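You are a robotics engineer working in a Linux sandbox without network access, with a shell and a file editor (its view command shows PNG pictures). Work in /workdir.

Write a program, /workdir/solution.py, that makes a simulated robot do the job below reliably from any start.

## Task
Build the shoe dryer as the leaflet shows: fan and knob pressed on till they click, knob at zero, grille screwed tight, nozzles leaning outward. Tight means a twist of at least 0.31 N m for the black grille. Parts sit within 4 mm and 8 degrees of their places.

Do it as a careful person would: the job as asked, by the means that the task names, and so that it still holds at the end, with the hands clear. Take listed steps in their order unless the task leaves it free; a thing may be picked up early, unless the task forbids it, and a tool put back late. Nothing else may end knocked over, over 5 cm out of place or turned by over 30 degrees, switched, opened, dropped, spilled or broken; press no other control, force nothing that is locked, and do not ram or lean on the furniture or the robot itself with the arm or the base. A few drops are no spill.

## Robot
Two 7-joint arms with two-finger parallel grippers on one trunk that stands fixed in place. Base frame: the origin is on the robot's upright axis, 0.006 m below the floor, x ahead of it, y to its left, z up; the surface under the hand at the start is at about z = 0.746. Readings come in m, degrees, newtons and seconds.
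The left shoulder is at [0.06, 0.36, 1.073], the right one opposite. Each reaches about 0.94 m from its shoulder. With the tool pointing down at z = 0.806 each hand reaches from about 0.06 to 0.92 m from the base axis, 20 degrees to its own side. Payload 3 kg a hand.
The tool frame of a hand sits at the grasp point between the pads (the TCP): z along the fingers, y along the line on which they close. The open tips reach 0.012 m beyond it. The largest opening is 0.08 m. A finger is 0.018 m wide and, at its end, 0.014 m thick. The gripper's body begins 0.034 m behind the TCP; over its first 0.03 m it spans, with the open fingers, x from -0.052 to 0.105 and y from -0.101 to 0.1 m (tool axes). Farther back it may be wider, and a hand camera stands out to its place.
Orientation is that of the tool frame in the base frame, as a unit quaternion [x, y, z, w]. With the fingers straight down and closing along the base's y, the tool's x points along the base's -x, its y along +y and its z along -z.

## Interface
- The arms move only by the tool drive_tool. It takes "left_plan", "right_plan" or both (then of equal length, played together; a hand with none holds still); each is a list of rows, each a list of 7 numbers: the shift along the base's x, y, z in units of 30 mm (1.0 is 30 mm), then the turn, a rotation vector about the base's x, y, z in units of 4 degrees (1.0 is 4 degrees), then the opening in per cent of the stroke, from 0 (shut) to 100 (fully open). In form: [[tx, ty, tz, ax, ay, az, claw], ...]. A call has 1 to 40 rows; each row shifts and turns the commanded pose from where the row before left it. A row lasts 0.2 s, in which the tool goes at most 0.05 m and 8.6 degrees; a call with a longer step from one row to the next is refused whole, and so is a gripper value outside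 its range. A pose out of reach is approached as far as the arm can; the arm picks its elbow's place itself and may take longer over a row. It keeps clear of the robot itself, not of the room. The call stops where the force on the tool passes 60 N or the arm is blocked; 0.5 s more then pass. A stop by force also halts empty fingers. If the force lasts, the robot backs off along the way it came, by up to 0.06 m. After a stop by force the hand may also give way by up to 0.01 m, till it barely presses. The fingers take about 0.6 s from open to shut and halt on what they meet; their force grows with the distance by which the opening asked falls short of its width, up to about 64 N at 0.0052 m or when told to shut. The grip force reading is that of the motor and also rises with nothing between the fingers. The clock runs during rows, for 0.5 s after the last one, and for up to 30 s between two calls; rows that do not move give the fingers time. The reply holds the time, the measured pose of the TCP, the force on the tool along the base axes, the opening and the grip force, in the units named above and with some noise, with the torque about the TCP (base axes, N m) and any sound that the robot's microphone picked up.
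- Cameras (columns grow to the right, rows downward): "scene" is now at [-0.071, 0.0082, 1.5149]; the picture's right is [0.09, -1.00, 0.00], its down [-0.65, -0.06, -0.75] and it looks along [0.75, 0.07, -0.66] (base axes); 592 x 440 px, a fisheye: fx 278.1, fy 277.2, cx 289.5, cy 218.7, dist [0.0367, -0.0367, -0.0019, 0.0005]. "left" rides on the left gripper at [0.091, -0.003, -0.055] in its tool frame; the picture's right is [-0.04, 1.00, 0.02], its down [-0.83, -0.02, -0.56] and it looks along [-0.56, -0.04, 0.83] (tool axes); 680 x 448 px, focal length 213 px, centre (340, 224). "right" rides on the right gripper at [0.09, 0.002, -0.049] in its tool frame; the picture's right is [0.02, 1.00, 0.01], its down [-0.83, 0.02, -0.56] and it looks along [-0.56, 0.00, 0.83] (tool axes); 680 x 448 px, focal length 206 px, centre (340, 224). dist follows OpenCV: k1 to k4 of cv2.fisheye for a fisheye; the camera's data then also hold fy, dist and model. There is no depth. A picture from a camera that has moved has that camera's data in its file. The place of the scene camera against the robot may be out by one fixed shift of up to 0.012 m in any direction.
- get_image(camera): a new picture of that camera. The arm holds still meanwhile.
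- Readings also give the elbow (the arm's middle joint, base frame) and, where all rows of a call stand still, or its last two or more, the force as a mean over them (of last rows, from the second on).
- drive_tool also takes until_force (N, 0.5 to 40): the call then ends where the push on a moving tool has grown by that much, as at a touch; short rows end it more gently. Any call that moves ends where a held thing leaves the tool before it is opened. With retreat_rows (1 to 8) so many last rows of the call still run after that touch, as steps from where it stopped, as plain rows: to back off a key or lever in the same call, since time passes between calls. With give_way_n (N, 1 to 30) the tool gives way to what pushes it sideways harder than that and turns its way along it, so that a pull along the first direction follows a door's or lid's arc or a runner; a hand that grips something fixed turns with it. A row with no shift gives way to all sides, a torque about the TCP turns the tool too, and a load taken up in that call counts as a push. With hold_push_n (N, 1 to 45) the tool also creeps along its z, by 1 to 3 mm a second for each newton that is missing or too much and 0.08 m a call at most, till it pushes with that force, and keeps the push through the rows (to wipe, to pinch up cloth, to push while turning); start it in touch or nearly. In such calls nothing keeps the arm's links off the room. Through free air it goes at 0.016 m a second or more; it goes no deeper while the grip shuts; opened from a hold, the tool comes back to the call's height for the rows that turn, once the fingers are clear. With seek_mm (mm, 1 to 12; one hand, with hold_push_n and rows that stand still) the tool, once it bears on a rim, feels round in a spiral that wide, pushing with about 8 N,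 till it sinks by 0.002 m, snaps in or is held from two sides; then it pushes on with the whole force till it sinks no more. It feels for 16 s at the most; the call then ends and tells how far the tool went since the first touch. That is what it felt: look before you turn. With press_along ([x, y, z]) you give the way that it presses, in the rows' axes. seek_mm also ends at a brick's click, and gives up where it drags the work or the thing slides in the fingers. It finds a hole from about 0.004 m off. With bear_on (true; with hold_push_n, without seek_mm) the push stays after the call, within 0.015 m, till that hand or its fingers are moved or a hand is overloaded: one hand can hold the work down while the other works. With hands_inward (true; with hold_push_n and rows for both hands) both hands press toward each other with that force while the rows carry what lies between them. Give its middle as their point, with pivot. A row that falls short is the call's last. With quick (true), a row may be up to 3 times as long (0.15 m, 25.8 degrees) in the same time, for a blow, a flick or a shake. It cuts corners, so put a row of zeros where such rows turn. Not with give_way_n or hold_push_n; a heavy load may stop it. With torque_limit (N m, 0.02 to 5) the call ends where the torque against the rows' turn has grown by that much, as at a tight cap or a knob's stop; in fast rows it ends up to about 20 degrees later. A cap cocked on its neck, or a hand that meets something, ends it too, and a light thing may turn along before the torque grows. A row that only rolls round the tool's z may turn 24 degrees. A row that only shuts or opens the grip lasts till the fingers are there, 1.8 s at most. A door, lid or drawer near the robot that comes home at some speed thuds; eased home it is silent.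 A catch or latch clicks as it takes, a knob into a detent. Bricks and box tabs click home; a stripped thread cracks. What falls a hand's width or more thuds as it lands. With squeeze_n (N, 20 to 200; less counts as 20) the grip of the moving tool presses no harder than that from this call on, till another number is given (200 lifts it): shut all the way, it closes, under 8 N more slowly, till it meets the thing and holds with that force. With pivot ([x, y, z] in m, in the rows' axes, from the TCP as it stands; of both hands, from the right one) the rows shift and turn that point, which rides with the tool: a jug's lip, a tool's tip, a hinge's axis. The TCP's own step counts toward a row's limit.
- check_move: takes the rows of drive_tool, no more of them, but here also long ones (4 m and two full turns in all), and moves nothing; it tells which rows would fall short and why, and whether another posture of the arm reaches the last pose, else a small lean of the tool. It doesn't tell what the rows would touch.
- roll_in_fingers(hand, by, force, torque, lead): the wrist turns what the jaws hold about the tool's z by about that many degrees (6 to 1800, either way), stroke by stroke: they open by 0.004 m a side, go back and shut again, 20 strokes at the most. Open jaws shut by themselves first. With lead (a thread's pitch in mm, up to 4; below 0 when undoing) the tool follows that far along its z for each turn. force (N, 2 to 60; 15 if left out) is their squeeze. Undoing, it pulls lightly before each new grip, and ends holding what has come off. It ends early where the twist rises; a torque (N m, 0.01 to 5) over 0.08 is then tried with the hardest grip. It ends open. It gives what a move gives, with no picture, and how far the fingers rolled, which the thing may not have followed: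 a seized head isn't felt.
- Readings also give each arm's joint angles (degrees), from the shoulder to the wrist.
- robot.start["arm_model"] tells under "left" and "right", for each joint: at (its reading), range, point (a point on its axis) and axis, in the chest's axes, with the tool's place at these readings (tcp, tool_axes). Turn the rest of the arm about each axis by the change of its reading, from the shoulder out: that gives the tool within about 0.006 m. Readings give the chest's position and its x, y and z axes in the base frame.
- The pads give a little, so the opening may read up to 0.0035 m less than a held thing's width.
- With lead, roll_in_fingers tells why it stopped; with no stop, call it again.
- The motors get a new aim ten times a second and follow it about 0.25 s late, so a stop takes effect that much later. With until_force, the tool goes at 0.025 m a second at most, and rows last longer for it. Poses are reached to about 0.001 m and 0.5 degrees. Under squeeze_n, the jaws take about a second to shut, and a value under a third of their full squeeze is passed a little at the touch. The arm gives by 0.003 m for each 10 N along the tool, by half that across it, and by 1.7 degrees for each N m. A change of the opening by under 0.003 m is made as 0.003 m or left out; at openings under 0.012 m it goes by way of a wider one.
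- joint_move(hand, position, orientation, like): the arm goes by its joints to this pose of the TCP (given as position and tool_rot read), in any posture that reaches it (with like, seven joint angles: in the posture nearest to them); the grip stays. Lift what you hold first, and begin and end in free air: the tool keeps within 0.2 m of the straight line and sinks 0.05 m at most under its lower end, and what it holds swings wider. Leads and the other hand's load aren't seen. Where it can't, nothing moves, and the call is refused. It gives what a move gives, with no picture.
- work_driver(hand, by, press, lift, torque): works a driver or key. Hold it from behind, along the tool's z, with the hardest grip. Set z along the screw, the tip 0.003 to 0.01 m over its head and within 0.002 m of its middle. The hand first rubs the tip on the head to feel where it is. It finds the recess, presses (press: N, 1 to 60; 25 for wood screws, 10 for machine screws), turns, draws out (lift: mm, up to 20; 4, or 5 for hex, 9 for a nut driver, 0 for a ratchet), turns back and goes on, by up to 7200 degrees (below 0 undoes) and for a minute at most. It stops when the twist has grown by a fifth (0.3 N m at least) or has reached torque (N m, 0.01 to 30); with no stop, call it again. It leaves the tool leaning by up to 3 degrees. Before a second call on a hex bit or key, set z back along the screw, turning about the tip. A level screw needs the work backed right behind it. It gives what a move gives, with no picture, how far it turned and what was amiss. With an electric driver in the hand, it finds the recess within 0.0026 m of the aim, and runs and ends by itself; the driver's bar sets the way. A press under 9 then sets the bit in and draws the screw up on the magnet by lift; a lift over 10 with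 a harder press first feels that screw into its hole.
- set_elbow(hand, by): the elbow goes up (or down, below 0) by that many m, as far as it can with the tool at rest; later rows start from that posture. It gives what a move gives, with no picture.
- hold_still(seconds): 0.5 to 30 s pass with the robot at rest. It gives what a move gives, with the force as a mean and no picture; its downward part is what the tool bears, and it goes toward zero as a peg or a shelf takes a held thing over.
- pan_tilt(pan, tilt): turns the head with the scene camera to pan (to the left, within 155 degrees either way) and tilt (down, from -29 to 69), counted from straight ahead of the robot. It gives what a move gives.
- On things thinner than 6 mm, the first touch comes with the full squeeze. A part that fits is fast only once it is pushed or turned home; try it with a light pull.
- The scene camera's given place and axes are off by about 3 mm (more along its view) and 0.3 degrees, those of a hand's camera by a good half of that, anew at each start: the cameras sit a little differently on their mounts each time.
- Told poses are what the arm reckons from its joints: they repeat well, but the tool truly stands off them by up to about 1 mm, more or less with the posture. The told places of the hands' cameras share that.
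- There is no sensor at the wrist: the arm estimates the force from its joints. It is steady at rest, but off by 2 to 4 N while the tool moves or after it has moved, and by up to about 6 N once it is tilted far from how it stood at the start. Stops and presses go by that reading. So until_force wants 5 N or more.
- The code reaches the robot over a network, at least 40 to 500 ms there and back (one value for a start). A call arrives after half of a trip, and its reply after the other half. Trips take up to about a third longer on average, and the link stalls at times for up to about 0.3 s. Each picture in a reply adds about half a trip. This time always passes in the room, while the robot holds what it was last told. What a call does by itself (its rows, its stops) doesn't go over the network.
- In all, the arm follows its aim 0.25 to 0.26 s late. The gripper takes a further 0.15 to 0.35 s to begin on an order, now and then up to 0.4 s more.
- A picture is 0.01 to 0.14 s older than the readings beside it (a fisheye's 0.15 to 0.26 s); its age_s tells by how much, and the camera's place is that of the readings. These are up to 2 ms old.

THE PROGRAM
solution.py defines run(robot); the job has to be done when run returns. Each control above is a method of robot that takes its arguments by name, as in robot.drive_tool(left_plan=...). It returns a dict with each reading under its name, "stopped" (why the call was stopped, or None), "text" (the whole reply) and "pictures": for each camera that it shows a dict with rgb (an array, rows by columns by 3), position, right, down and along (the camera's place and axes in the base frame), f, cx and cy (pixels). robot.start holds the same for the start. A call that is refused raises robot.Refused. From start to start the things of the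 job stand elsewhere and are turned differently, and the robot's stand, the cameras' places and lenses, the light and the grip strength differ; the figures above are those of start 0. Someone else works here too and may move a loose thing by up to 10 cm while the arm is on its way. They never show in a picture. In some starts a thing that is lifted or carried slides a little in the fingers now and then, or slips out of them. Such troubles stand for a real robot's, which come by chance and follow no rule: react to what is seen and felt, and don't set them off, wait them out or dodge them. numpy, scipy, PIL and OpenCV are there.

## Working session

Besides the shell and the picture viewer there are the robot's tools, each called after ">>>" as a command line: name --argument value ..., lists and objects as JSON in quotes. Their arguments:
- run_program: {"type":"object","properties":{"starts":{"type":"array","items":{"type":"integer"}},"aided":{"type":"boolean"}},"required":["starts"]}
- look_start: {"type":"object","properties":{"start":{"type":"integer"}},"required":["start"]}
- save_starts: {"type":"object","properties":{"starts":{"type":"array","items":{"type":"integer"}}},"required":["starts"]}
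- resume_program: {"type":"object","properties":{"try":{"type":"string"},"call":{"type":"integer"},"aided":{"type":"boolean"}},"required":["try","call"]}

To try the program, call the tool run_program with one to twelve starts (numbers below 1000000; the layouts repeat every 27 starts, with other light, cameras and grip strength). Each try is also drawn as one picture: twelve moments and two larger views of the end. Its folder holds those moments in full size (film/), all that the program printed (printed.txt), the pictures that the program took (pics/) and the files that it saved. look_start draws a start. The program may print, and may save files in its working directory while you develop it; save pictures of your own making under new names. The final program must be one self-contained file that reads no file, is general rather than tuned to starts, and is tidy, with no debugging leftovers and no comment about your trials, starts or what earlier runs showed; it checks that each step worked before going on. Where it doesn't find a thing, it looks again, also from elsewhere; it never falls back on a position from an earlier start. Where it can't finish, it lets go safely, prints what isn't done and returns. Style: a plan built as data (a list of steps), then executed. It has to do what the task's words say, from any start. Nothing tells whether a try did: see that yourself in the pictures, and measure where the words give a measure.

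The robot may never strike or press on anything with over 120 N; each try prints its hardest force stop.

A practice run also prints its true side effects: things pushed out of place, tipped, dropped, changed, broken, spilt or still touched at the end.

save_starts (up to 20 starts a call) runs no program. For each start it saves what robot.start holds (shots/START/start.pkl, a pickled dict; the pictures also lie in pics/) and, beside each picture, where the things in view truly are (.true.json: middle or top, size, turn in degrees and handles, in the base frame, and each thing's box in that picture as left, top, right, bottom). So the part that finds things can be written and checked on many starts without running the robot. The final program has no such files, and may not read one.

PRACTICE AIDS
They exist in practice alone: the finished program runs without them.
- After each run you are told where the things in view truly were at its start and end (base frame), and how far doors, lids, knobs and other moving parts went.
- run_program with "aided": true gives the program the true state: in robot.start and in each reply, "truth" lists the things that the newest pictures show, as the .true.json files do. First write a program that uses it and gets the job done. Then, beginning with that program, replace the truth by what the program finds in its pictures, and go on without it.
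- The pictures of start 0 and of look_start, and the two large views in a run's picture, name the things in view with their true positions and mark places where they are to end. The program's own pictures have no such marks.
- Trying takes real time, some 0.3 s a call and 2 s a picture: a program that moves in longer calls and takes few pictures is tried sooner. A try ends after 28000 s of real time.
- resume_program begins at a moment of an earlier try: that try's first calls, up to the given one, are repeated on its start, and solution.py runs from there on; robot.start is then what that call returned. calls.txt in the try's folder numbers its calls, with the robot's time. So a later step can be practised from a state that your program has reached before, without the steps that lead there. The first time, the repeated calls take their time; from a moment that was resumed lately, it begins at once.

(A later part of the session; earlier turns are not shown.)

View /workdir/view/a.png

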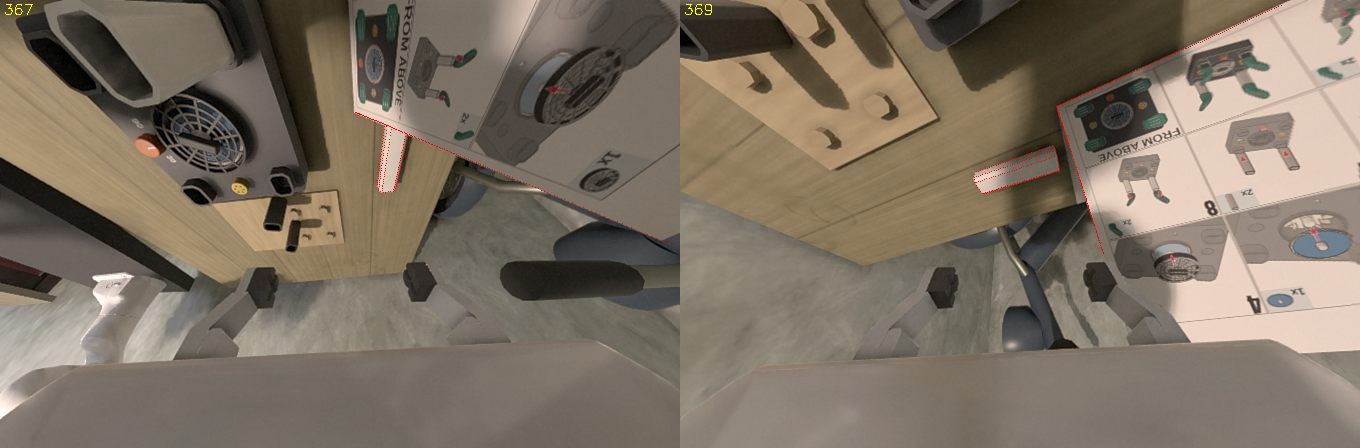

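```bash
cd /workdir; ls; ls dev; wc -l src/*; ls runs | tail -30; df -h . | tail -1
```

```text
dev
pics
runs
shots
solution.py
src
start0
view
am21.py
base9.pkl
build.sh
cam.py
ck.py
col.pkl
col.py
ct.py
det.py
e.py
e1.py
ed.py
ev.py
exp0.py
fitbase.py
fitlib.py
fitnoz.py
fitparts.py
g0.py
g1.py
gf.pkl
hook.py
kin.py
leaf.py
lf.py
lf2.py
lg.sh
lib0.py
main.py
marks.pkl
mk0.py
mk1.py
mk2.py
mk3.py
mk4.py
r.py
rp.py
rs.sh
sheet.py
sv.py
t1.py
t10.py
t11.py
t12.py
t13.py
t14.py
t15.py
t2.py
t3.py
t4.py
t5.py
t6.py
t7.py
t8.py
t9.py
tr.py
truths.py
util.py
v.py
why.py
x1.py
x2.py
x3.py
  315 src/p1.py
  362 src/p2.py
  286 src/p3.py
  894 src/p4.py
 1857 total
043_start78
043_start79
044_start55
045_start55
046_start100
046_start101
046_start102
046_start103
046_start107
046_start93
046_start94
046_start95
046_start96
046_start97
046_start98
046_start99
047_start98
048_start98
049_start104
049_start105
049_start81
049_start82
049_start83
049_start84
049_start85
049_start86
049_start87
049_start88
049_start89
049_start90
/dev/vda        252G   35G   47G  43% /
```

```bash
cd /workdir; cat src/p1.py
```

```text
"""Builds the shoe dryer of the leaflet.

Every thing is found by fitting its shape to the pictures of the hand cameras. For each step of PLAN a grip is
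chosen that suits both where the part lies and where it goes, if need be by way of the table or the other hand.
Lengths are in mm, angles in degrees, and poses are 4 x 4 matrices in the robot's base frame.
"""
from dataclasses import dataclass
from functools import cached_property, reduce
from itertools import product

import cv2
import numpy as np
from numpy.linalg import inv, norm
from scipy.spatial import ConvexHull, cKDTree
from scipy.spatial.transform import Rotation


# ------------------------------------------------------------------------------------------------------ the plan

@dataclass(frozen=True)
class Step:
    name: str
    kind: str
    seat: tuple           # the middle of the part's underside on the dryer's base, whose dial is at -y
    depth: float          # how far the part slides in before it sits
    turns: tuple          # the turns on the base that are all as the leaflet shows
    finish: str = "rest"  # rest, click or screw
    onto: str = None      # the step whose part carries this one, where that is not the base


ANY_TURN = tuple(range(0, 360, 15))
PLAN = [
    Step("fan", "fan", (0, 0, 30.4), 10.7, ANY_TURN, "click"),
    Step("filter", "filter", (0, 0, 60), 9.3, ANY_TURN),
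    Step("grille", "grille", (0, 0, 61), 8.3, ANY_TURN, "screw"),
    Step("knob", "knob", (0, -83, 60.5), 8.7, (0,), "click"),
    Step("first cartridge", "cartridge", (-86, 0, 26), 34, ANY_TURN),
    Step("second cartridge", "cartridge", (86, 0, 26), 34, ANY_TURN),
    Step("first long duct", "long duct", (-86, 76, 60), 22, (0, 180)),
    Step("second long duct", "long duct", (86, 76, 60), 22, (0, 180)),
    Step("first high nozzle", "nozzle", (86, 76, 180), 20, (0,), onto="second long duct"),
    Step("second high nozzle", "nozzle", (-86, 76, 180), 20, (180,), onto="first long duct"),
    Step("first short duct", "short duct", (-86, -76, 60), 22, (0, 180)),
    Step("second short duct", "short duct", (86, -76, 60), 22, (0, 180)),
    Step("first low nozzle", "nozzle", (86, -76, 120), 20, (0,), onto="second short duct"),
    Step("second low nozzle", "nozzle", (-86, -76, 120), 20, (180,), onto="first short duct"),
]


class Setback(Exception):
    """Something did not go as planned: the step has to look again and start over."""


# ------------------------------------------------------------------------------------------------------ geometry

RANDOM = np.random.default_rng(0)


def frame(change):
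    """Poses from rows of three shifts and a rotation vector."""
    change = np.asarray(change, float)
    pose = np.tile(np.eye(4), change.shape[:-1] + (1, 1))
    turned = Rotation.from_rotvec(change[..., 3:].reshape(-1, 3), degrees=True).as_matrix()
    pose[..., :3, :3] = turned.reshape(change.shape[:-1] + (3, 3))
    pose[..., :3, 3] = change[..., :3]
    return pose


def shift(x=0, y=0, z=0):
    return frame(np.stack(np.broadcast_arrays(x, y, z, 0, 0, 0), -1))


def turn(x=0, y=0, z=0):
    return frame(np.stack(np.broadcast_arrays(0, 0, 0, x, y, z), -1))


def moved(pose, points):
    return points @ np.swapaxes(pose[..., :3, :3], -1, -2) + pose[..., None, :3, 3]


def way(start, end):
    """The shift and the rotation vector, in base axes, that lead from one pose to another."""
    turned = Rotation.from_matrix(end[..., :3, :3] @ np.swapaxes(start[..., :3, :3], -1, -2))
    return np.concatenate([(end - start)[..., :3, 3], turned.as_rotvec(degrees=True)], -1)


def nudged(pose, change):
    """The pose after a shift and a turn about its own origin, both in base axes."""
    origin = shift(*np.moveaxis(pose[..., :3, 3], -1, 0))
    return origin @ frame(change) @ inv(origin) @ pose


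def angle(a, b):
    return np.degrees(np.arccos(np.clip((a * b).sum(-1), -1, 1)))


def lattice(*axes):
    return np.stack(np.meshgrid(*axes, indexing="ij"), -1).reshape(-1, len(axes)).astype(float)


def circle(radius, z, count=32):
    around = np.arange(count) * 2 * np.pi / count
    radius *= 1 + (np.pi / count) ** 2 / 3
    return np.stack([radius * np.cos(around), radius * np.sin(around), np.full(count, z)], 1)


def octagon(a, b, cut, z):
    half = np.array([(a, b - cut, z), (a - cut, b, z), (cut - a, b, z), (-a, b - cut, z)])
    return np.concatenate([half, half * (-1, -1, 1)])


def oblong(x0, x1, y0, y1, z):
    return np.array([(x1, y1, z), (x0, y1, z), (x0, y0, z), (x1, y0, z)], float)


def rounded(a, b, radius, z):
    ring = np.tile(circle(radius, z, 36), (2, 1))
    middles = oblong(radius - a, a - radius, radius - b, b - radius, 0)
    return np.concatenate([ring[9 * k:9 * k + 10] + middle for k, middle in enumerate(middles)])


def loft(rings, closed=True):
    """The triangles of a skin over rings of equally many points."""
    rings = np.array(rings, float)
    after = np.roll(rings, -1, 1)
    faces = [np.stack(corners, 2).reshape(-1, 3, 3)
             for corners in ((rings[:-1], after[:-1], after[1:]), (rings[:-1], after[1:], rings[1:]))]
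    return np.concatenate(faces + ([patch(rings[0, ::-1]), patch(rings[-1])] if closed else []))


def patch(ring):
    return np.stack(np.broadcast_arrays(ring[0], ring[1:-1], ring[2:]), 1)


def lathe(profile, count=32, closed=True):
    return loft([circle(radius, z, count) for radius, z in profile], closed)


def tube(outer, inner, z0, z1):
    return loft([octagon(*size, z) for size, z in ((inner, z1), (inner, z0), (outer, z0), (outer, z1), (inner, z1))],
                closed=False)


def block(x0, x1, y0, y1, z0, z1):
    return loft([oblong(x0, x1, y0, y1, z) for z in (z0, z1)])


def scatter(faces, density):
    """Points strewn over triangles, so many to the square mm."""
    area = norm(np.cross(faces[:, 1] - faces[:, 0], faces[:, 2] - faces[:, 0]), axis=1) / 2
    chosen = RANDOM.choice(len(faces), int(area.sum() * density), p=area / area.sum())
    return np.einsum("nk,nkj->nj", RANDOM.dirichlet((1, 1, 1), len(chosen)), faces[chosen])


# ---------------------------------------------------------------------------------------------------- the things

def base_faces():
    body = [rounded(120, 110, 12, 3), rounded(120, 110, 12, 60), circle(43, 60, 40), circle(43, 26, 40)]
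    socket = tube((23, 18, 8), (19.4, 14.4, 6), 60, 82)
    return [loft(body), patch(circle(16, 30, 20)), lathe([(3, 60), (3, 68.5)], 12) + (0, -83, 0),
            lathe([(49.3, 60), (49.3, 69.3), (46.5, 69.3), (46.5, 60)], 40, closed=False),
            *(socket + (x, y, 0) for x, y in product((-86, 86), (-76, 76))),
            *(patch(circle(13.4, 60, 24)) + (x, 0, 0) for x in (-86, 86))]


def leaflet_faces():
    return [moved(turn(y=-60), block(0, 322, -210, 210, 0, 0.5))]


def fan_faces():
    blade = loft([[(39, 4.3, z), (26.6, -1, z), (26.6, -2.6, z), (39, 2.7, z)] for z in (2, 14)])
    return [lathe([(40, 0), (40, 2), (9, 2), (9, 27)]), *(moved(turn(z=a), blade) for a in range(0, 360, 30))]


def filter_faces():
    return [lathe([(45.6, 0), (45.6, 4)], 40), patch(circle(42, 4, 40)), lathe([(8, 4), (8, 15)], 20)]


def grille_faces():
    hoops = [lathe([(a, z), (b, z), (b, 21), (a, 21), (a, z)], 36, closed=False)
             for a, b, z in ((50.4, 53, 0), (40, 42, 19), (31, 33, 19), (22, 24, 19))]
    spokes = [moved(turn(z=a), block(13, 51, -1.2, 1.2, 19, 21)) for a in range(0, 360, 30)]
    return [lathe([(14, 19), (14, 21)], 20), block(-21, 21, -6.2, 6.2, 21, 34), *hoops, *spokes]


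def knob_faces():
    return [lathe([(13.7, 0), (13.7, 15), (13.3, 16.7)]), patch(oblong(-1.2, 1.2, 2, 12.5, 17.5))]


def cartridge_faces():
    return [lathe([(12.5, 0.2), (12.8, 2), (12.8, 48), (12.5, 49.8)])]


def duct_faces(length):
    return [tube((19, 14, 6.2), (16, 11, 4.4), 0, length)]


def nozzle_faces():
    sections = [(-0.4, 22, 0, 22.9, 17.6), (0.9, 33, 6, 20.2, 17.8), (4.4, 43.9, 14, 17.3, 18.8),
                (10.6, 55.7, 24, 13.2, 21.2), (19.7, 68.6, 32, 11.2, 22.9), (29.7, 81.5, 36, 9.3, 23),
                (39.2, 92.1, 38, 7, 21.3), (44.4, 98.6, 40, 6, 15.9), (45.9, 101.9, 40, 3, 10.5)]
    ring = circle(1, 0, 20).round(9)
    ring = np.sign(ring) * abs(ring / ring.max()) ** 0.51
    mouth, collar = (19.4, 14.4, 6), (22.5, 17.5, 7.8)
    return [loft([octagon(*mouth, 19.5), octagon(*mouth, 0), octagon(*collar, 0), octagon(*collar, 22)]),
            loft([moved(shift(x, 0, z) @ turn(y=lean), ring * (a, b, 0)) for x, z, lean, a, b in sections])]


@dataclass(frozen=True)
class Kind:
    """A thing at its nominal size. Turns are rotation vectors."""
    colour: str
    faces: list
    rests: tuple = ((0, 0, 0),)  # the turns in which it lies on a table
    alike: tuple = ()            # turns that leave its outline much the same
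    marks: tuple = ()            # patterns of light points and dark points, any of which may be in view
    told_apart: tuple = ()       # the turns that only the marks tell apart
    holds: tuple = ()            # middle of the hold, width, how far the fingertips pass it, turns of the jaws, poorness
    swing: float = 180           # how far it may stand turned, either way
    reversible: bool = False     # whether either end may go in
    hollow: bool = False         # whether it may stand on a peg


def spun(*angles, lean=0):
    return tuple(tuple(way(np.eye(4), turn(y=lean) @ turn(z=a))[3:]) for a in angles)


def duct_kind(colour, length):
    places = ((length - 18, 12, 0), (18, 12, 0), (length - 12, 6, 0.4), (12, 6, 0.4), (length / 2, 6, 0.3))
    return Kind(colour, duct_faces(length), (UPRIGHT, (90, 0, 0), (0, 90, 0)), spun(45, 90, 135),
                reversible=True, hollow=True,
                holds=tuple(((0, 0, z), width, beyond, spun(a, a + 180), poorness + a / 400)
                            for (z, beyond, poorness), (width, a) in product(places, ((28, 0), (38, 90)))))


UPRIGHT, OVERTURNED = (0, 0, 0), (180, 0, 0)
ACROSS, ALL_ROUND, BY_THE_ENDS = spun(0, 180), spun(*range(0, 360, 30)), ((90, 0, 0), (-90, 0, 0))
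LABELS = np.concatenate([lattice((-3, -1, 1, 3), (-2, 0, 2), 60) + at for at in ((0, -63, 0), (-27, -81, 0), (27, -81, 0))])
POINTER = lattice((-0.3, 0.3), range(5, 12), 17.3)
VENTS = np.concatenate([circle(7.4, 50, 6) + offset for offset in circle(0.7, 0, 4)])
KINDS = {
    "base": Kind("grey", base_faces(), alike=spun(90), marks=((LABELS, LABELS * (1, -1, 1)),), told_apart=spun(180),
                 holds=tuple(((x, y, 74), 36, 8, ACROSS, 0) for x, y in product((-86, 86), (-76, 76)))),
    "leaflet": Kind("paper", leaflet_faces(), swing=30),
    "nozzle": Kind("teal", nozzle_faces(), (UPRIGHT, UPRIGHT, (0, -131, 0), (0, 75, 0), (87, 0, 0), (-87, 0, 0)),
                   hollow=True,
                   holds=(((25, 0, 76), 46, 12, ACROSS, 0), ((31, 0, 83), 46, 5, ACROSS, 1), ((17, 0, 65), 45, 7, ACROSS, 0.7),
                          ((0.5, 0, 28), 35.4, 12, ACROSS, 0), ((0, 0, 12), 35, 8, ACROSS, 0.5),
                          ((0, 0, 12), 45, 8, spun(90, 270), 0.5), ((22, 0, 71.5), 24, 8, spun(90, 270, lean=35), 1.5),
                          *(((27, y, 78), 19.6, 6, spun(a, lean=36), 2.5) for y, a in product((-8, 8), (90, 270))))),
    "filter": Kind("blue", filter_faces(), holds=(((0, 0, 11), 16, 4.5, ALL_ROUND, 0),)),
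    "knob": Kind("orange", knob_faces(), (UPRIGHT, (90, 0, 0), OVERTURNED),
                 marks=((POINTER, POINTER * (12, 1, 1)), (circle(7.5, 0, 14), circle(1.2, 0, 14))),
                 told_apart=spun(*range(10, 360, 10)) + spun(*range(0, 360, 15), lean=180),
                 holds=(*(((0, 0, z), 28, 6, ALL_ROUND, poorness) for z, poorness in ((11, 0), (13, 1), (4, 1))),
                        ((0, 0, 8.3), 17, 6, BY_THE_ENDS, 1.5))),
    "fan": Kind("white", fan_faces(), holds=(((0, 0, 21.5), 18, 5.5, ALL_ROUND, 0),)),
    "long duct": duct_kind("white", 140),
    "grille": Kind("black", grille_faces(), (UPRIGHT, OVERTURNED), spun(30, 60, 90, 120, 150),
                   holds=(((0, 0, 29), 12.4, 5.5, ACROSS, 0),)),
    "short duct": duct_kind("black", 80),
    "cartridge": Kind("yellow", cartridge_faces(), (UPRIGHT, (90, 0, 0), OVERTURNED),
                      marks=tuple(moved(turn(z=(a + 30, a)), VENTS) for a in range(0, 60, 10)), told_apart=(OVERTURNED,),
                      holds=(*(((0, 0, z), 25.6, 6, ALL_ROUND, 0) for z in (43, 8)),
                             ((0, 0, 25), 49.6, 6, BY_THE_ENDS, 0.5))),
}


class Shape:
    """A kind of thing at the size of this kit, with its edges and points on and around it."""

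    def __init__(self, name, scale):
        self.name, self.kind, self.scale = name, KINDS[name], scale
        self.faces = np.concatenate(self.kind.faces) * scale
        normals = np.cross(self.faces[:, 1] - self.faces[:, 0], self.faces[:, 2] - self.faces[:, 0])
        normals /= norm(normals, axis=1, keepdims=True) + 1e-12
        sides = {}
        for face, normal in zip(self.faces.round(4).tolist(), normals):
            for k in range(3):
                sides.setdefault(tuple(sorted((tuple(face[k]), tuple(face[k - 1])))), []).append(normal)
        flanks = np.array([(pair[0], pair[-1]) for pair in sides.values()])
        flat = np.where([len(pair) > 1 for pair in sides.values()], flanks.prod(1).sum(1), 0)
        bent = flat < 0.9999
        self.edges, self.flanks, self.sharp = np.array(list(sides))[bent], flanks[bent], flat[bent] < 0.8
        hull = ConvexHull(np.unique(self.faces.reshape(-1, 3), axis=0))
        self.corners = hull.points[hull.vertices]
        self.middle = (hull.min_bound + hull.max_bound) / 2
        self.radius = norm(self.corners - self.middle, axis=1).max()
        self.skin = scatter(self.faces, min(1.0, 60 / self.radius))
        rim = max(5.0, self.radius / 10)
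        near = RANDOM.uniform(hull.min_bound - 2 * rim, hull.max_bound + 2 * rim, (2000, 3))
        outside = (near @ hull.equations[:, :3].T + hull.equations[:, 3]).max(1)
        self.halo = near[abs(outside - 1.2 * rim) < 0.6 * rim][:90]
        self.core = self.middle + 0.92 * (self.skin[:70] - self.middle)

    def about_middle(self, change):
        return shift(*self.middle) @ change @ shift(*-self.middle)


@dataclass(eq=False)
class Thing:
    shape: Shape
    pose: np.ndarray

    @property
    def middle(self):
        return moved(self.pose, self.shape.middle)[0]

    @property
    def foot(self):
        return moved(self.pose, self.shape.corners)[:, 2].min()

    @property
    def top(self):
        return moved(self.pose, self.shape.corners)[:, 2].max()
```

```bash
cd /workdir; cat src/p3.py
```

```text
# ------------------------------------------------------------------------------------------------------ the arms

SIDE = {"left": 1, "right": -1}
OTHER = {"left": "right", "right": "left"}
DOWN = turn(y=180)
UPPER_ARM, FOREARM, WRIST = (82.5, 0, 316), (-82.5, 0, 384), (-88, 0, 207)
# Joints 1, 2, 4, 5, 6 and 7, all counted right-handed; joint 3 stays at zero. The limits keep clear of singular postures.
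LIMITS = {"left": np.array([(-95, -60, 36, -150, 15, -112), (95, 92, 165, 150, 165, 202)]),
          "right": np.array([(-95, -60, 36, -150, 15, -202), (95, 92, 165, 150, 165, 112)])}
# Boxes in the tool frame: a finger from its pad outward; the body, the camera and the wrist.
FINGER = np.array([((-9, 0, -7), (9, 14, 12)), ((-10, 3, -20), (10, 20, -7)), ((-11, 9, -34), (11, 27, -18))])
BODY = np.array([((-21, -101, -60), (21, 101, -34)), ((-31, -102, -100), (31, 102, -55)),
                 ((-52, -17, -78), (-21, 17, -35)), ((21, -10, -100), (76, 10, -48)), ((76, -22, -85), (106, 22, -39)),
                 ((-46, -46, -260), (46, 46, -100))])
PLATE = np.array([((-45, 60, -180), (45, 120, 40))])  # the forearm's inner side, in the frame of joint 5


def shoulder(hand):
    return np.array([60, 360 * SIDE[hand], 1073])


def parked(hand, home):
    """Where a hand waits while the other one works on a base that stands at home."""
    return shift(340, SIDE[hand] * (310 + max(0, SIDE[hand] * home[1, 3])), 1090) @ DOWN


def links(hand, joints):
    """The frames of the elbow, the wrist and the tool."""
    q = np.moveaxis(joints, -1, 0)
    elbow = shift(*shoulder(hand)) @ turn(z=q[0]) @ turn(y=q[1]) @ shift(*UPPER_ARM)
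    wrist = elbow @ turn(y=q[2]) @ shift(*FOREARM)
    return elbow, wrist, wrist @ turn(z=q[3]) @ turn(y=q[4]) @ shift(*WRIST) @ turn(z=q[5])


def posture(hand, poses):
    """Joint angles that bring the tool to these poses, or as near as may be, and the strain: infinite out of reach."""
    upper, fore, along = norm(UPPER_ARM), norm(FOREARM), poses[..., :3, 2]
    upper_slant, fore_slant = (np.arctan2(link[0], link[2]) for link in (UPPER_ARM, FOREARM))
    low, high = LIMITS[hand]
    flange = poses[..., :3, 3] - WRIST[2] * along - shoulder(hand)
    wrist = flange * 0.87
    for _ in range(12):
        span = norm(wrist, axis=-1)
        bend = np.arccos(np.clip((span ** 2 - upper ** 2 - fore ** 2) / (2 * upper * fore), -1, 0.99))
        swing = np.arctan2(wrist[..., 1], wrist[..., 0])
        lift = np.arccos(wrist[..., 2] / span) - np.arctan2(fore * np.sin(bend), upper + fore * np.cos(bend))
        pitch = lift + bend - fore_slant
        forearm = np.stack([np.sin(pitch) * np.cos(swing), np.sin(pitch) * np.sin(swing), np.cos(pitch)], -1)
        aside = forearm - (forearm * along).sum(-1, keepdims=True) * along
        miss = flange + WRIST[0] * aside / (norm(aside, axis=-1, keepdims=True) + 1e-9) - wrist
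        wrist = wrist + 0.8 * miss
    hinge = np.stack([-np.sin(swing), np.cos(swing), 0 * swing], -1)
    rest = np.stack([np.cross(hinge, forearm), hinge, forearm], -2) @ poses[..., :3, :3]
    joints = np.degrees(np.stack([swing, lift - upper_slant, bend + upper_slant - fore_slant,
                                  np.arctan2(rest[..., 1, 2], rest[..., 0, 2]), np.arccos(np.clip(rest[..., 2, 2], -1, 1)),
                                  np.arctan2(rest[..., 2, 1], -rest[..., 2, 0])], -1))
    middle = (low + high) / 2
    joints = (joints - middle + 180) % 360 - 180 + middle
    room = np.minimum(joints - low, high - joints)
    strain = (ramp(room, 25, 0) ** 2).sum(-1) + 0.002 * abs(joints[..., 5]) + 0.003 * abs(joints[..., 3])
    return joints, np.where((room.min(-1) > 0) & (norm(miss, axis=-1) < 1), strain, np.inf)


def box_points(boxes, spacing):
    points = []
    for low, high in boxes:
        grid = lattice(*(np.linspace(a, b, int(np.ceil((b - a) / spacing)) + 1) for a, b in zip(low, high)))
        points.append(grid[((grid == low) | (grid == high)).sum(1) > 1])
    return np.concatenate(points)


FINGER_POINTS, BODY_POINTS, PLATE_POINTS = box_points(FINGER, 10), box_points(BODY, 22), box_points(PLATE, 45)


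def finger_points(opening):
    one = FINGER_POINTS + np.multiply.outer(opening, (0, 0.5, 0))[..., None, :]
    return np.concatenate([one, one * (1, -1, 1)], -2)


def plate_points(hand, joints):
    return moved(links(hand, joints)[1] @ turn(z=joints[..., 3]), PLATE_POINTS * (1, -SIDE[hand], 1))


def raised(tool, height):
    """The tool so much higher, by the way that leaves alone what is between its open pads."""
    up = (0, 0, 1) - tool[..., :3, 1] * tool[..., 2:3, 1]
    return shift(*(height * up / np.maximum(up[..., 2:], 0.5)).T) @ tool


def gaps_to_gripper(points, opening):
    """How near points in the tool frame come to the fingers and to the rest of the gripper."""
    def gap(boxes, spots):
        return np.min([np.maximum(low - spots, spots - high).max(-1).min(-1) for low, high in boxes], 0)

    folded = points.copy()
    folded[..., 1] = abs(points[..., 1]) - opening / 2
    return gap(FINGER, folded), gap(BODY, points)


class Terrain:
    """The height of the table and of the things on it, as maps widened by several margins."""
    CORNER, CELL, SIZE = np.array([0, -900]), 2, (700, 1000)

    def __init__(self, things, table, bumps=(), home=np.eye(4)):
        self.home = home
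        heights = np.full(self.SIZE, table, np.float32)
        for points in [*(moved(thing.pose, thing.shape.skin) for thing in things), *bumps]:
            np.maximum.at(heights, self.cells(points), points[:, 2])
        self.maps = {margin: cv2.dilate(heights, cv2.getStructuringElement(cv2.MORPH_ELLIPSE, (margin + 1,) * 2))
                     for margin in (2, 6, 12, 24)}
        self.maps[60] = cv2.dilate(self.maps[24], np.ones((31, 31)))

    def cells(self, points):
        return tuple(np.clip(((points[..., k] - self.CORNER[k]) / self.CELL).astype(int), 0, self.SIZE[k] - 1) for k in (0, 1))

    def headroom(self, points, margin):
        return (points[..., 2] - self.maps[margin][self.cells(points)]).min(-1)

    def arm_headroom(self, hand, joints):
        axis = moved(links(hand, joints)[1], -np.linspace(0, FOREARM, 9))
        return np.minimum(self.headroom(axis, 60) - 65, self.headroom(plate_points(hand, joints), 24))

    def lowest_of_arm(self, hand, pose):
        """Where the forearm has most likely touched something, with the tool at this pose."""
        points = plate_points(hand, posture(hand, pose)[0])[:, None]
        return points[self.headroom(points, 60).argmin()] + (0, 0, 20)

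    def has_room(self, hand, joints):
        """Whether the wrist can rise past the other hand and keeps within the table's width, beyond which nothing is known."""
        _, wrist, tool = links(hand, joints)
        points = np.stack([link[..., :3, 3] for link in (wrist, tool @ shift(z=-WRIST[2]))], -2)
        apart = norm(np.maximum(points - parked(OTHER[hand], self.home)[:3, 3] - (0, 0, 70), (-np.inf, -np.inf, 0)), axis=-1)
        return ((abs(moved(inv(self.home), points)[..., 1]) < 640) & (apart > 200)).all(-1)

    def cost(self, hand, poses, openings):
        """How awkward it is for the hand to stand at these poses with open fingers; infinite where it can't."""
        joints, cost = posture(hand, poses)
        for some in np.array_split(np.flatnonzero(cost < np.inf), len(poses) // 2000 + 1):
            if len(some):
                fingers, body = (np.hstack([moved(poses[some], points), moved(raised(poses[some], 25), points[..., ::3, :])])
                                 for points in (finger_points(openings[some]), BODY_POINTS))
                arm = self.arm_headroom(hand, joints[some])
                free = ((self.headroom(fingers, 2) > 0.5) & (self.headroom(body, 6) > 3) & (arm > 0)
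                        & self.has_room(hand, joints[some]))
                tight = (1.5 * ramp(self.headroom(fingers, 6), 2, 0) + 0.5 * ramp(self.headroom(fingers, 12), 2, 0)
                         + ramp(self.headroom(body, 12), 12, 3) + 0.5 * ramp(self.headroom(body, 24), 15, 3)
                         + 2 * ramp(arm, 20, 0))
                cost[some] += np.where(free, tight + 3 * abs(poses[some, 2, 1]), np.inf)
        return cost

    def lifted(self, hand, poses, points):
        """The poses of a path, raised in one arch to carry the arm and these points of the tool frame over everything."""
        height, arm = poses[:, 2, 3], self.arm_headroom(hand, posture(hand, poses)[0])
        lack = np.maximum(25 - self.headroom(moved(poses, points), 24), 10 - arm)
        needed = cv2.dilate(height + np.maximum(lack, 0), np.ones((3, 1)))[:, 0]
        needed = np.minimum(np.maximum.accumulate(needed), np.maximum.accumulate(needed[::-1])[::-1])
        return within_reach(hand, shift(z=needed - height) @ poses)

    def path(self, hand, start, goal, points, loaded):
        """Tool poses along which the joints go evenly. A load goes round in front of tall things, to stay low."""
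        first, last = posture(hand, np.array([start, goal]))[0]
        count = int(max(abs(last - first) / (2, 2, 2, 5, 5, 8))) + 2
        poses = links(hand, np.linspace(first, last, max(count, 20 * loaded)))[2]
        poses[0], poses[-1] = start, goal
        paths = {0: self.lifted(hand, poses, points)}
        for depth in (60, 110, 160) * loaded:
            path = self.lifted(hand, shift(x=-depth * np.sin(np.linspace(0, np.pi, len(poses)))) @ poses, points)
            joints, strain = posture(hand, path[1:-1])
            if strain.max() < np.inf and self.has_room(hand, joints).all() and (inv(self.home) @ path)[:, 0, 3].min() > -200:
                paths[depth] = path
        return paths[min(paths, key=lambda depth: paths[depth][:, 2, 3].mean() + paths[depth][:, 2, 3].max() + depth / 4)]


def within_reach(hand, poses):
    """The poses, drawn in toward the shoulder where the arm is too short."""
    return links(hand, posture(hand, poses)[0])[2]


# ---------------------------------------------------------------------------------------------- grips and routes

def pokes(part):
    """Tool poses, upright and leaning every way, in which the shut fingertips rest on top of the part."""
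    skin = moved(part.pose, part.shape.skin)
    crest = skin[np.argmax(skin[:, 2] - 0.25 * norm(skin[:, :2] - part.middle[:2], axis=1))]
    about, lean = lattice(range(0, 360, 15), (-30, -15, 0, 15, 30, 45, 60)).T
    return shift(*crest) @ turn(z=about) @ turn(y=180 + lean) @ shift(9 * np.sign(lean), 0, -12)


class Grips:
    """All the ways to hold a shape: the tool's pose in the shape's frame, the width held and how poor a hold it is."""
    SLACK = 9

    def __init__(self, shape):
        found = []
        for place, width, beyond, turns, poorness in shape.kind.holds:
            for vector, tilt in product(turns, range(-170, 190, 10 if len(turns) > 2 else 5)):
                pose = shift(*np.multiply(place, shape.scale)) @ turn(*vector) @ turn(y=180 + tilt) @ shift(z=beyond - 12)
                fingers, body = gaps_to_gripper(moved(inv(pose), shape.skin[:1500]), width * shape.scale + 3)
                if fingers > -1 and body > 3:
                    lean = angle(pose[:3, 2], DOWN[:3, 2])
                    found.append((pose, width * shape.scale, poorness, (lean / 40) ** 2 + lean / 20 + max(0, pose[2, 0])))
        self.poses, self.widths, self.poorness, self.askew = map(np.array, zip(*found))
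        self.openings = self.widths + self.SLACK
        self.shape, self.clashes = shape, {}

    def costs(self, places, terrain, allowed):
        """The cost of each grip for each hand with the shape at each of these poses, where allowed(hand, tools)."""
        tools = np.asarray(places)[:, None] @ self.poses
        costs = np.full((len(places), 2, len(self.poses)), np.inf)
        for k, hand in enumerate(HANDS):
            place, grip = np.nonzero(allowed(hand, tools))
            costs[place, k, grip] = terrain.cost(hand, tools[place, grip], self.openings[grip])
        return costs

    def clash(self, taken):
        """For each grip, how much it is in the way of the other hand at the grip taken."""
        if taken not in self.clashes:
            others = inv(self.poses[taken]) @ self.poses
            tips, knuckles = gaps_to_gripper(moved(others, finger_points(self.openings)), self.openings[taken])
            bodies = np.min([knuckles, *gaps_to_gripper(moved(others, BODY_POINTS), self.openings[taken])], 0)
            self.clashes[taken] = np.where((tips > 6) & (bodies > 15), ramp(tips, 20, 6) + 2 * ramp(bodies, 45, 15), np.inf)
        return self.clashes[taken]


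def from_above(hand, tools):
    return (tools[..., 2, 2] < -0.25) & (abs(tools[..., 2, 1]) < 0.7)


def from_own_side(hand, tools):
    return (SIDE[hand] * tools[..., 1, 2] < -0.35) & (tools[..., 2, 2] < 0.1) & (tools[..., 0, 2] > -0.3)


@dataclass(frozen=True)
class Move:
    action: str        # pick, set_down, hand_over, insert, draw or drag
    hand: str
    grip: int
    place: np.ndarray  # the part's pose


class Router:
    """Works back from a part's seats to the cheapest chain of moves that brings a loose part there."""

    def __init__(self, grips, action, seats, terrain):
        self.grips, self.terrain = grips, terrain
        costs = grips.costs(seats, terrain, from_above) + grips.askew + grips.poorness
        self.cost = costs.min(0)
        self.chain = {(h, g): [Move(action, HANDS[h], g, seats[s])] for (h, g), s in np.ndenumerate(costs.argmin(0))}

    def by_table(self, places, costs):
        """Yields the cost and the chain for each grip from which the part can be set down and picked anew."""
        onward = (costs + self.cost).reshape(len(places), -1).min(1)
        total = costs + onward[:, None, None] + 0.3 * self.grips.askew + 4
        for (h, g), p in np.ndenumerate(total.argmin(0)):
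            yield h, g, total[p, h, g], [Move("set_down", HANDS[h], g, places[p])]

    def by_air(self, places, costs):
        """Yields the cost and the chain for each grip from which the other hand can take the part."""
        for taker, hand in enumerate(HANDS):
            onward = costs[:, taker] + self.cost[taker]
            for taken in np.argsort(onward.min(0))[:40]:
                total = costs[:, 1 - taker] + onward[:, taken, None] + self.grips.clash(taken) + 5
                for g in np.flatnonzero(total.min(0) < np.inf):
                    p = total[:, g].argmin()
                    yield 1 - taker, g, total[p, g], [Move("hand_over", hand, taken, places[p]), *self.chain[taker, taken]]

    def extend(self, table, air):
        """Allows one more change of grip, at the given places and costs on the table and in the air."""
        for h, g, cost, chain in [*self.by_table(*table), *self.by_air(*air)]:
            if cost + self.grips.poorness[g] < self.cost[h, g]:
                self.cost[h, g], self.chain[h, g] = cost + self.grips.poorness[g], chain

    def route(self, parts, picks, on_table, in_air):
        """The part to take, of those with the costs picks, and its moves; None where there is no way."""
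        stations = None
        for limit in (6, 14, np.inf):
            total = picks + self.cost
            if total.min() < limit:
                p, h, g = np.unravel_index(total.argmin(), total.shape)
                return parts[p], [Move("pick", HANDS[h], g, parts[p].pose), *self.chain[h, g]]
            stations = stations or [(places, self.grips.costs(places, self.terrain, allowed))
                                    for places, allowed in ((on_table, from_above), (in_air, from_own_side))]
            self.extend(*stations)
        return None
```

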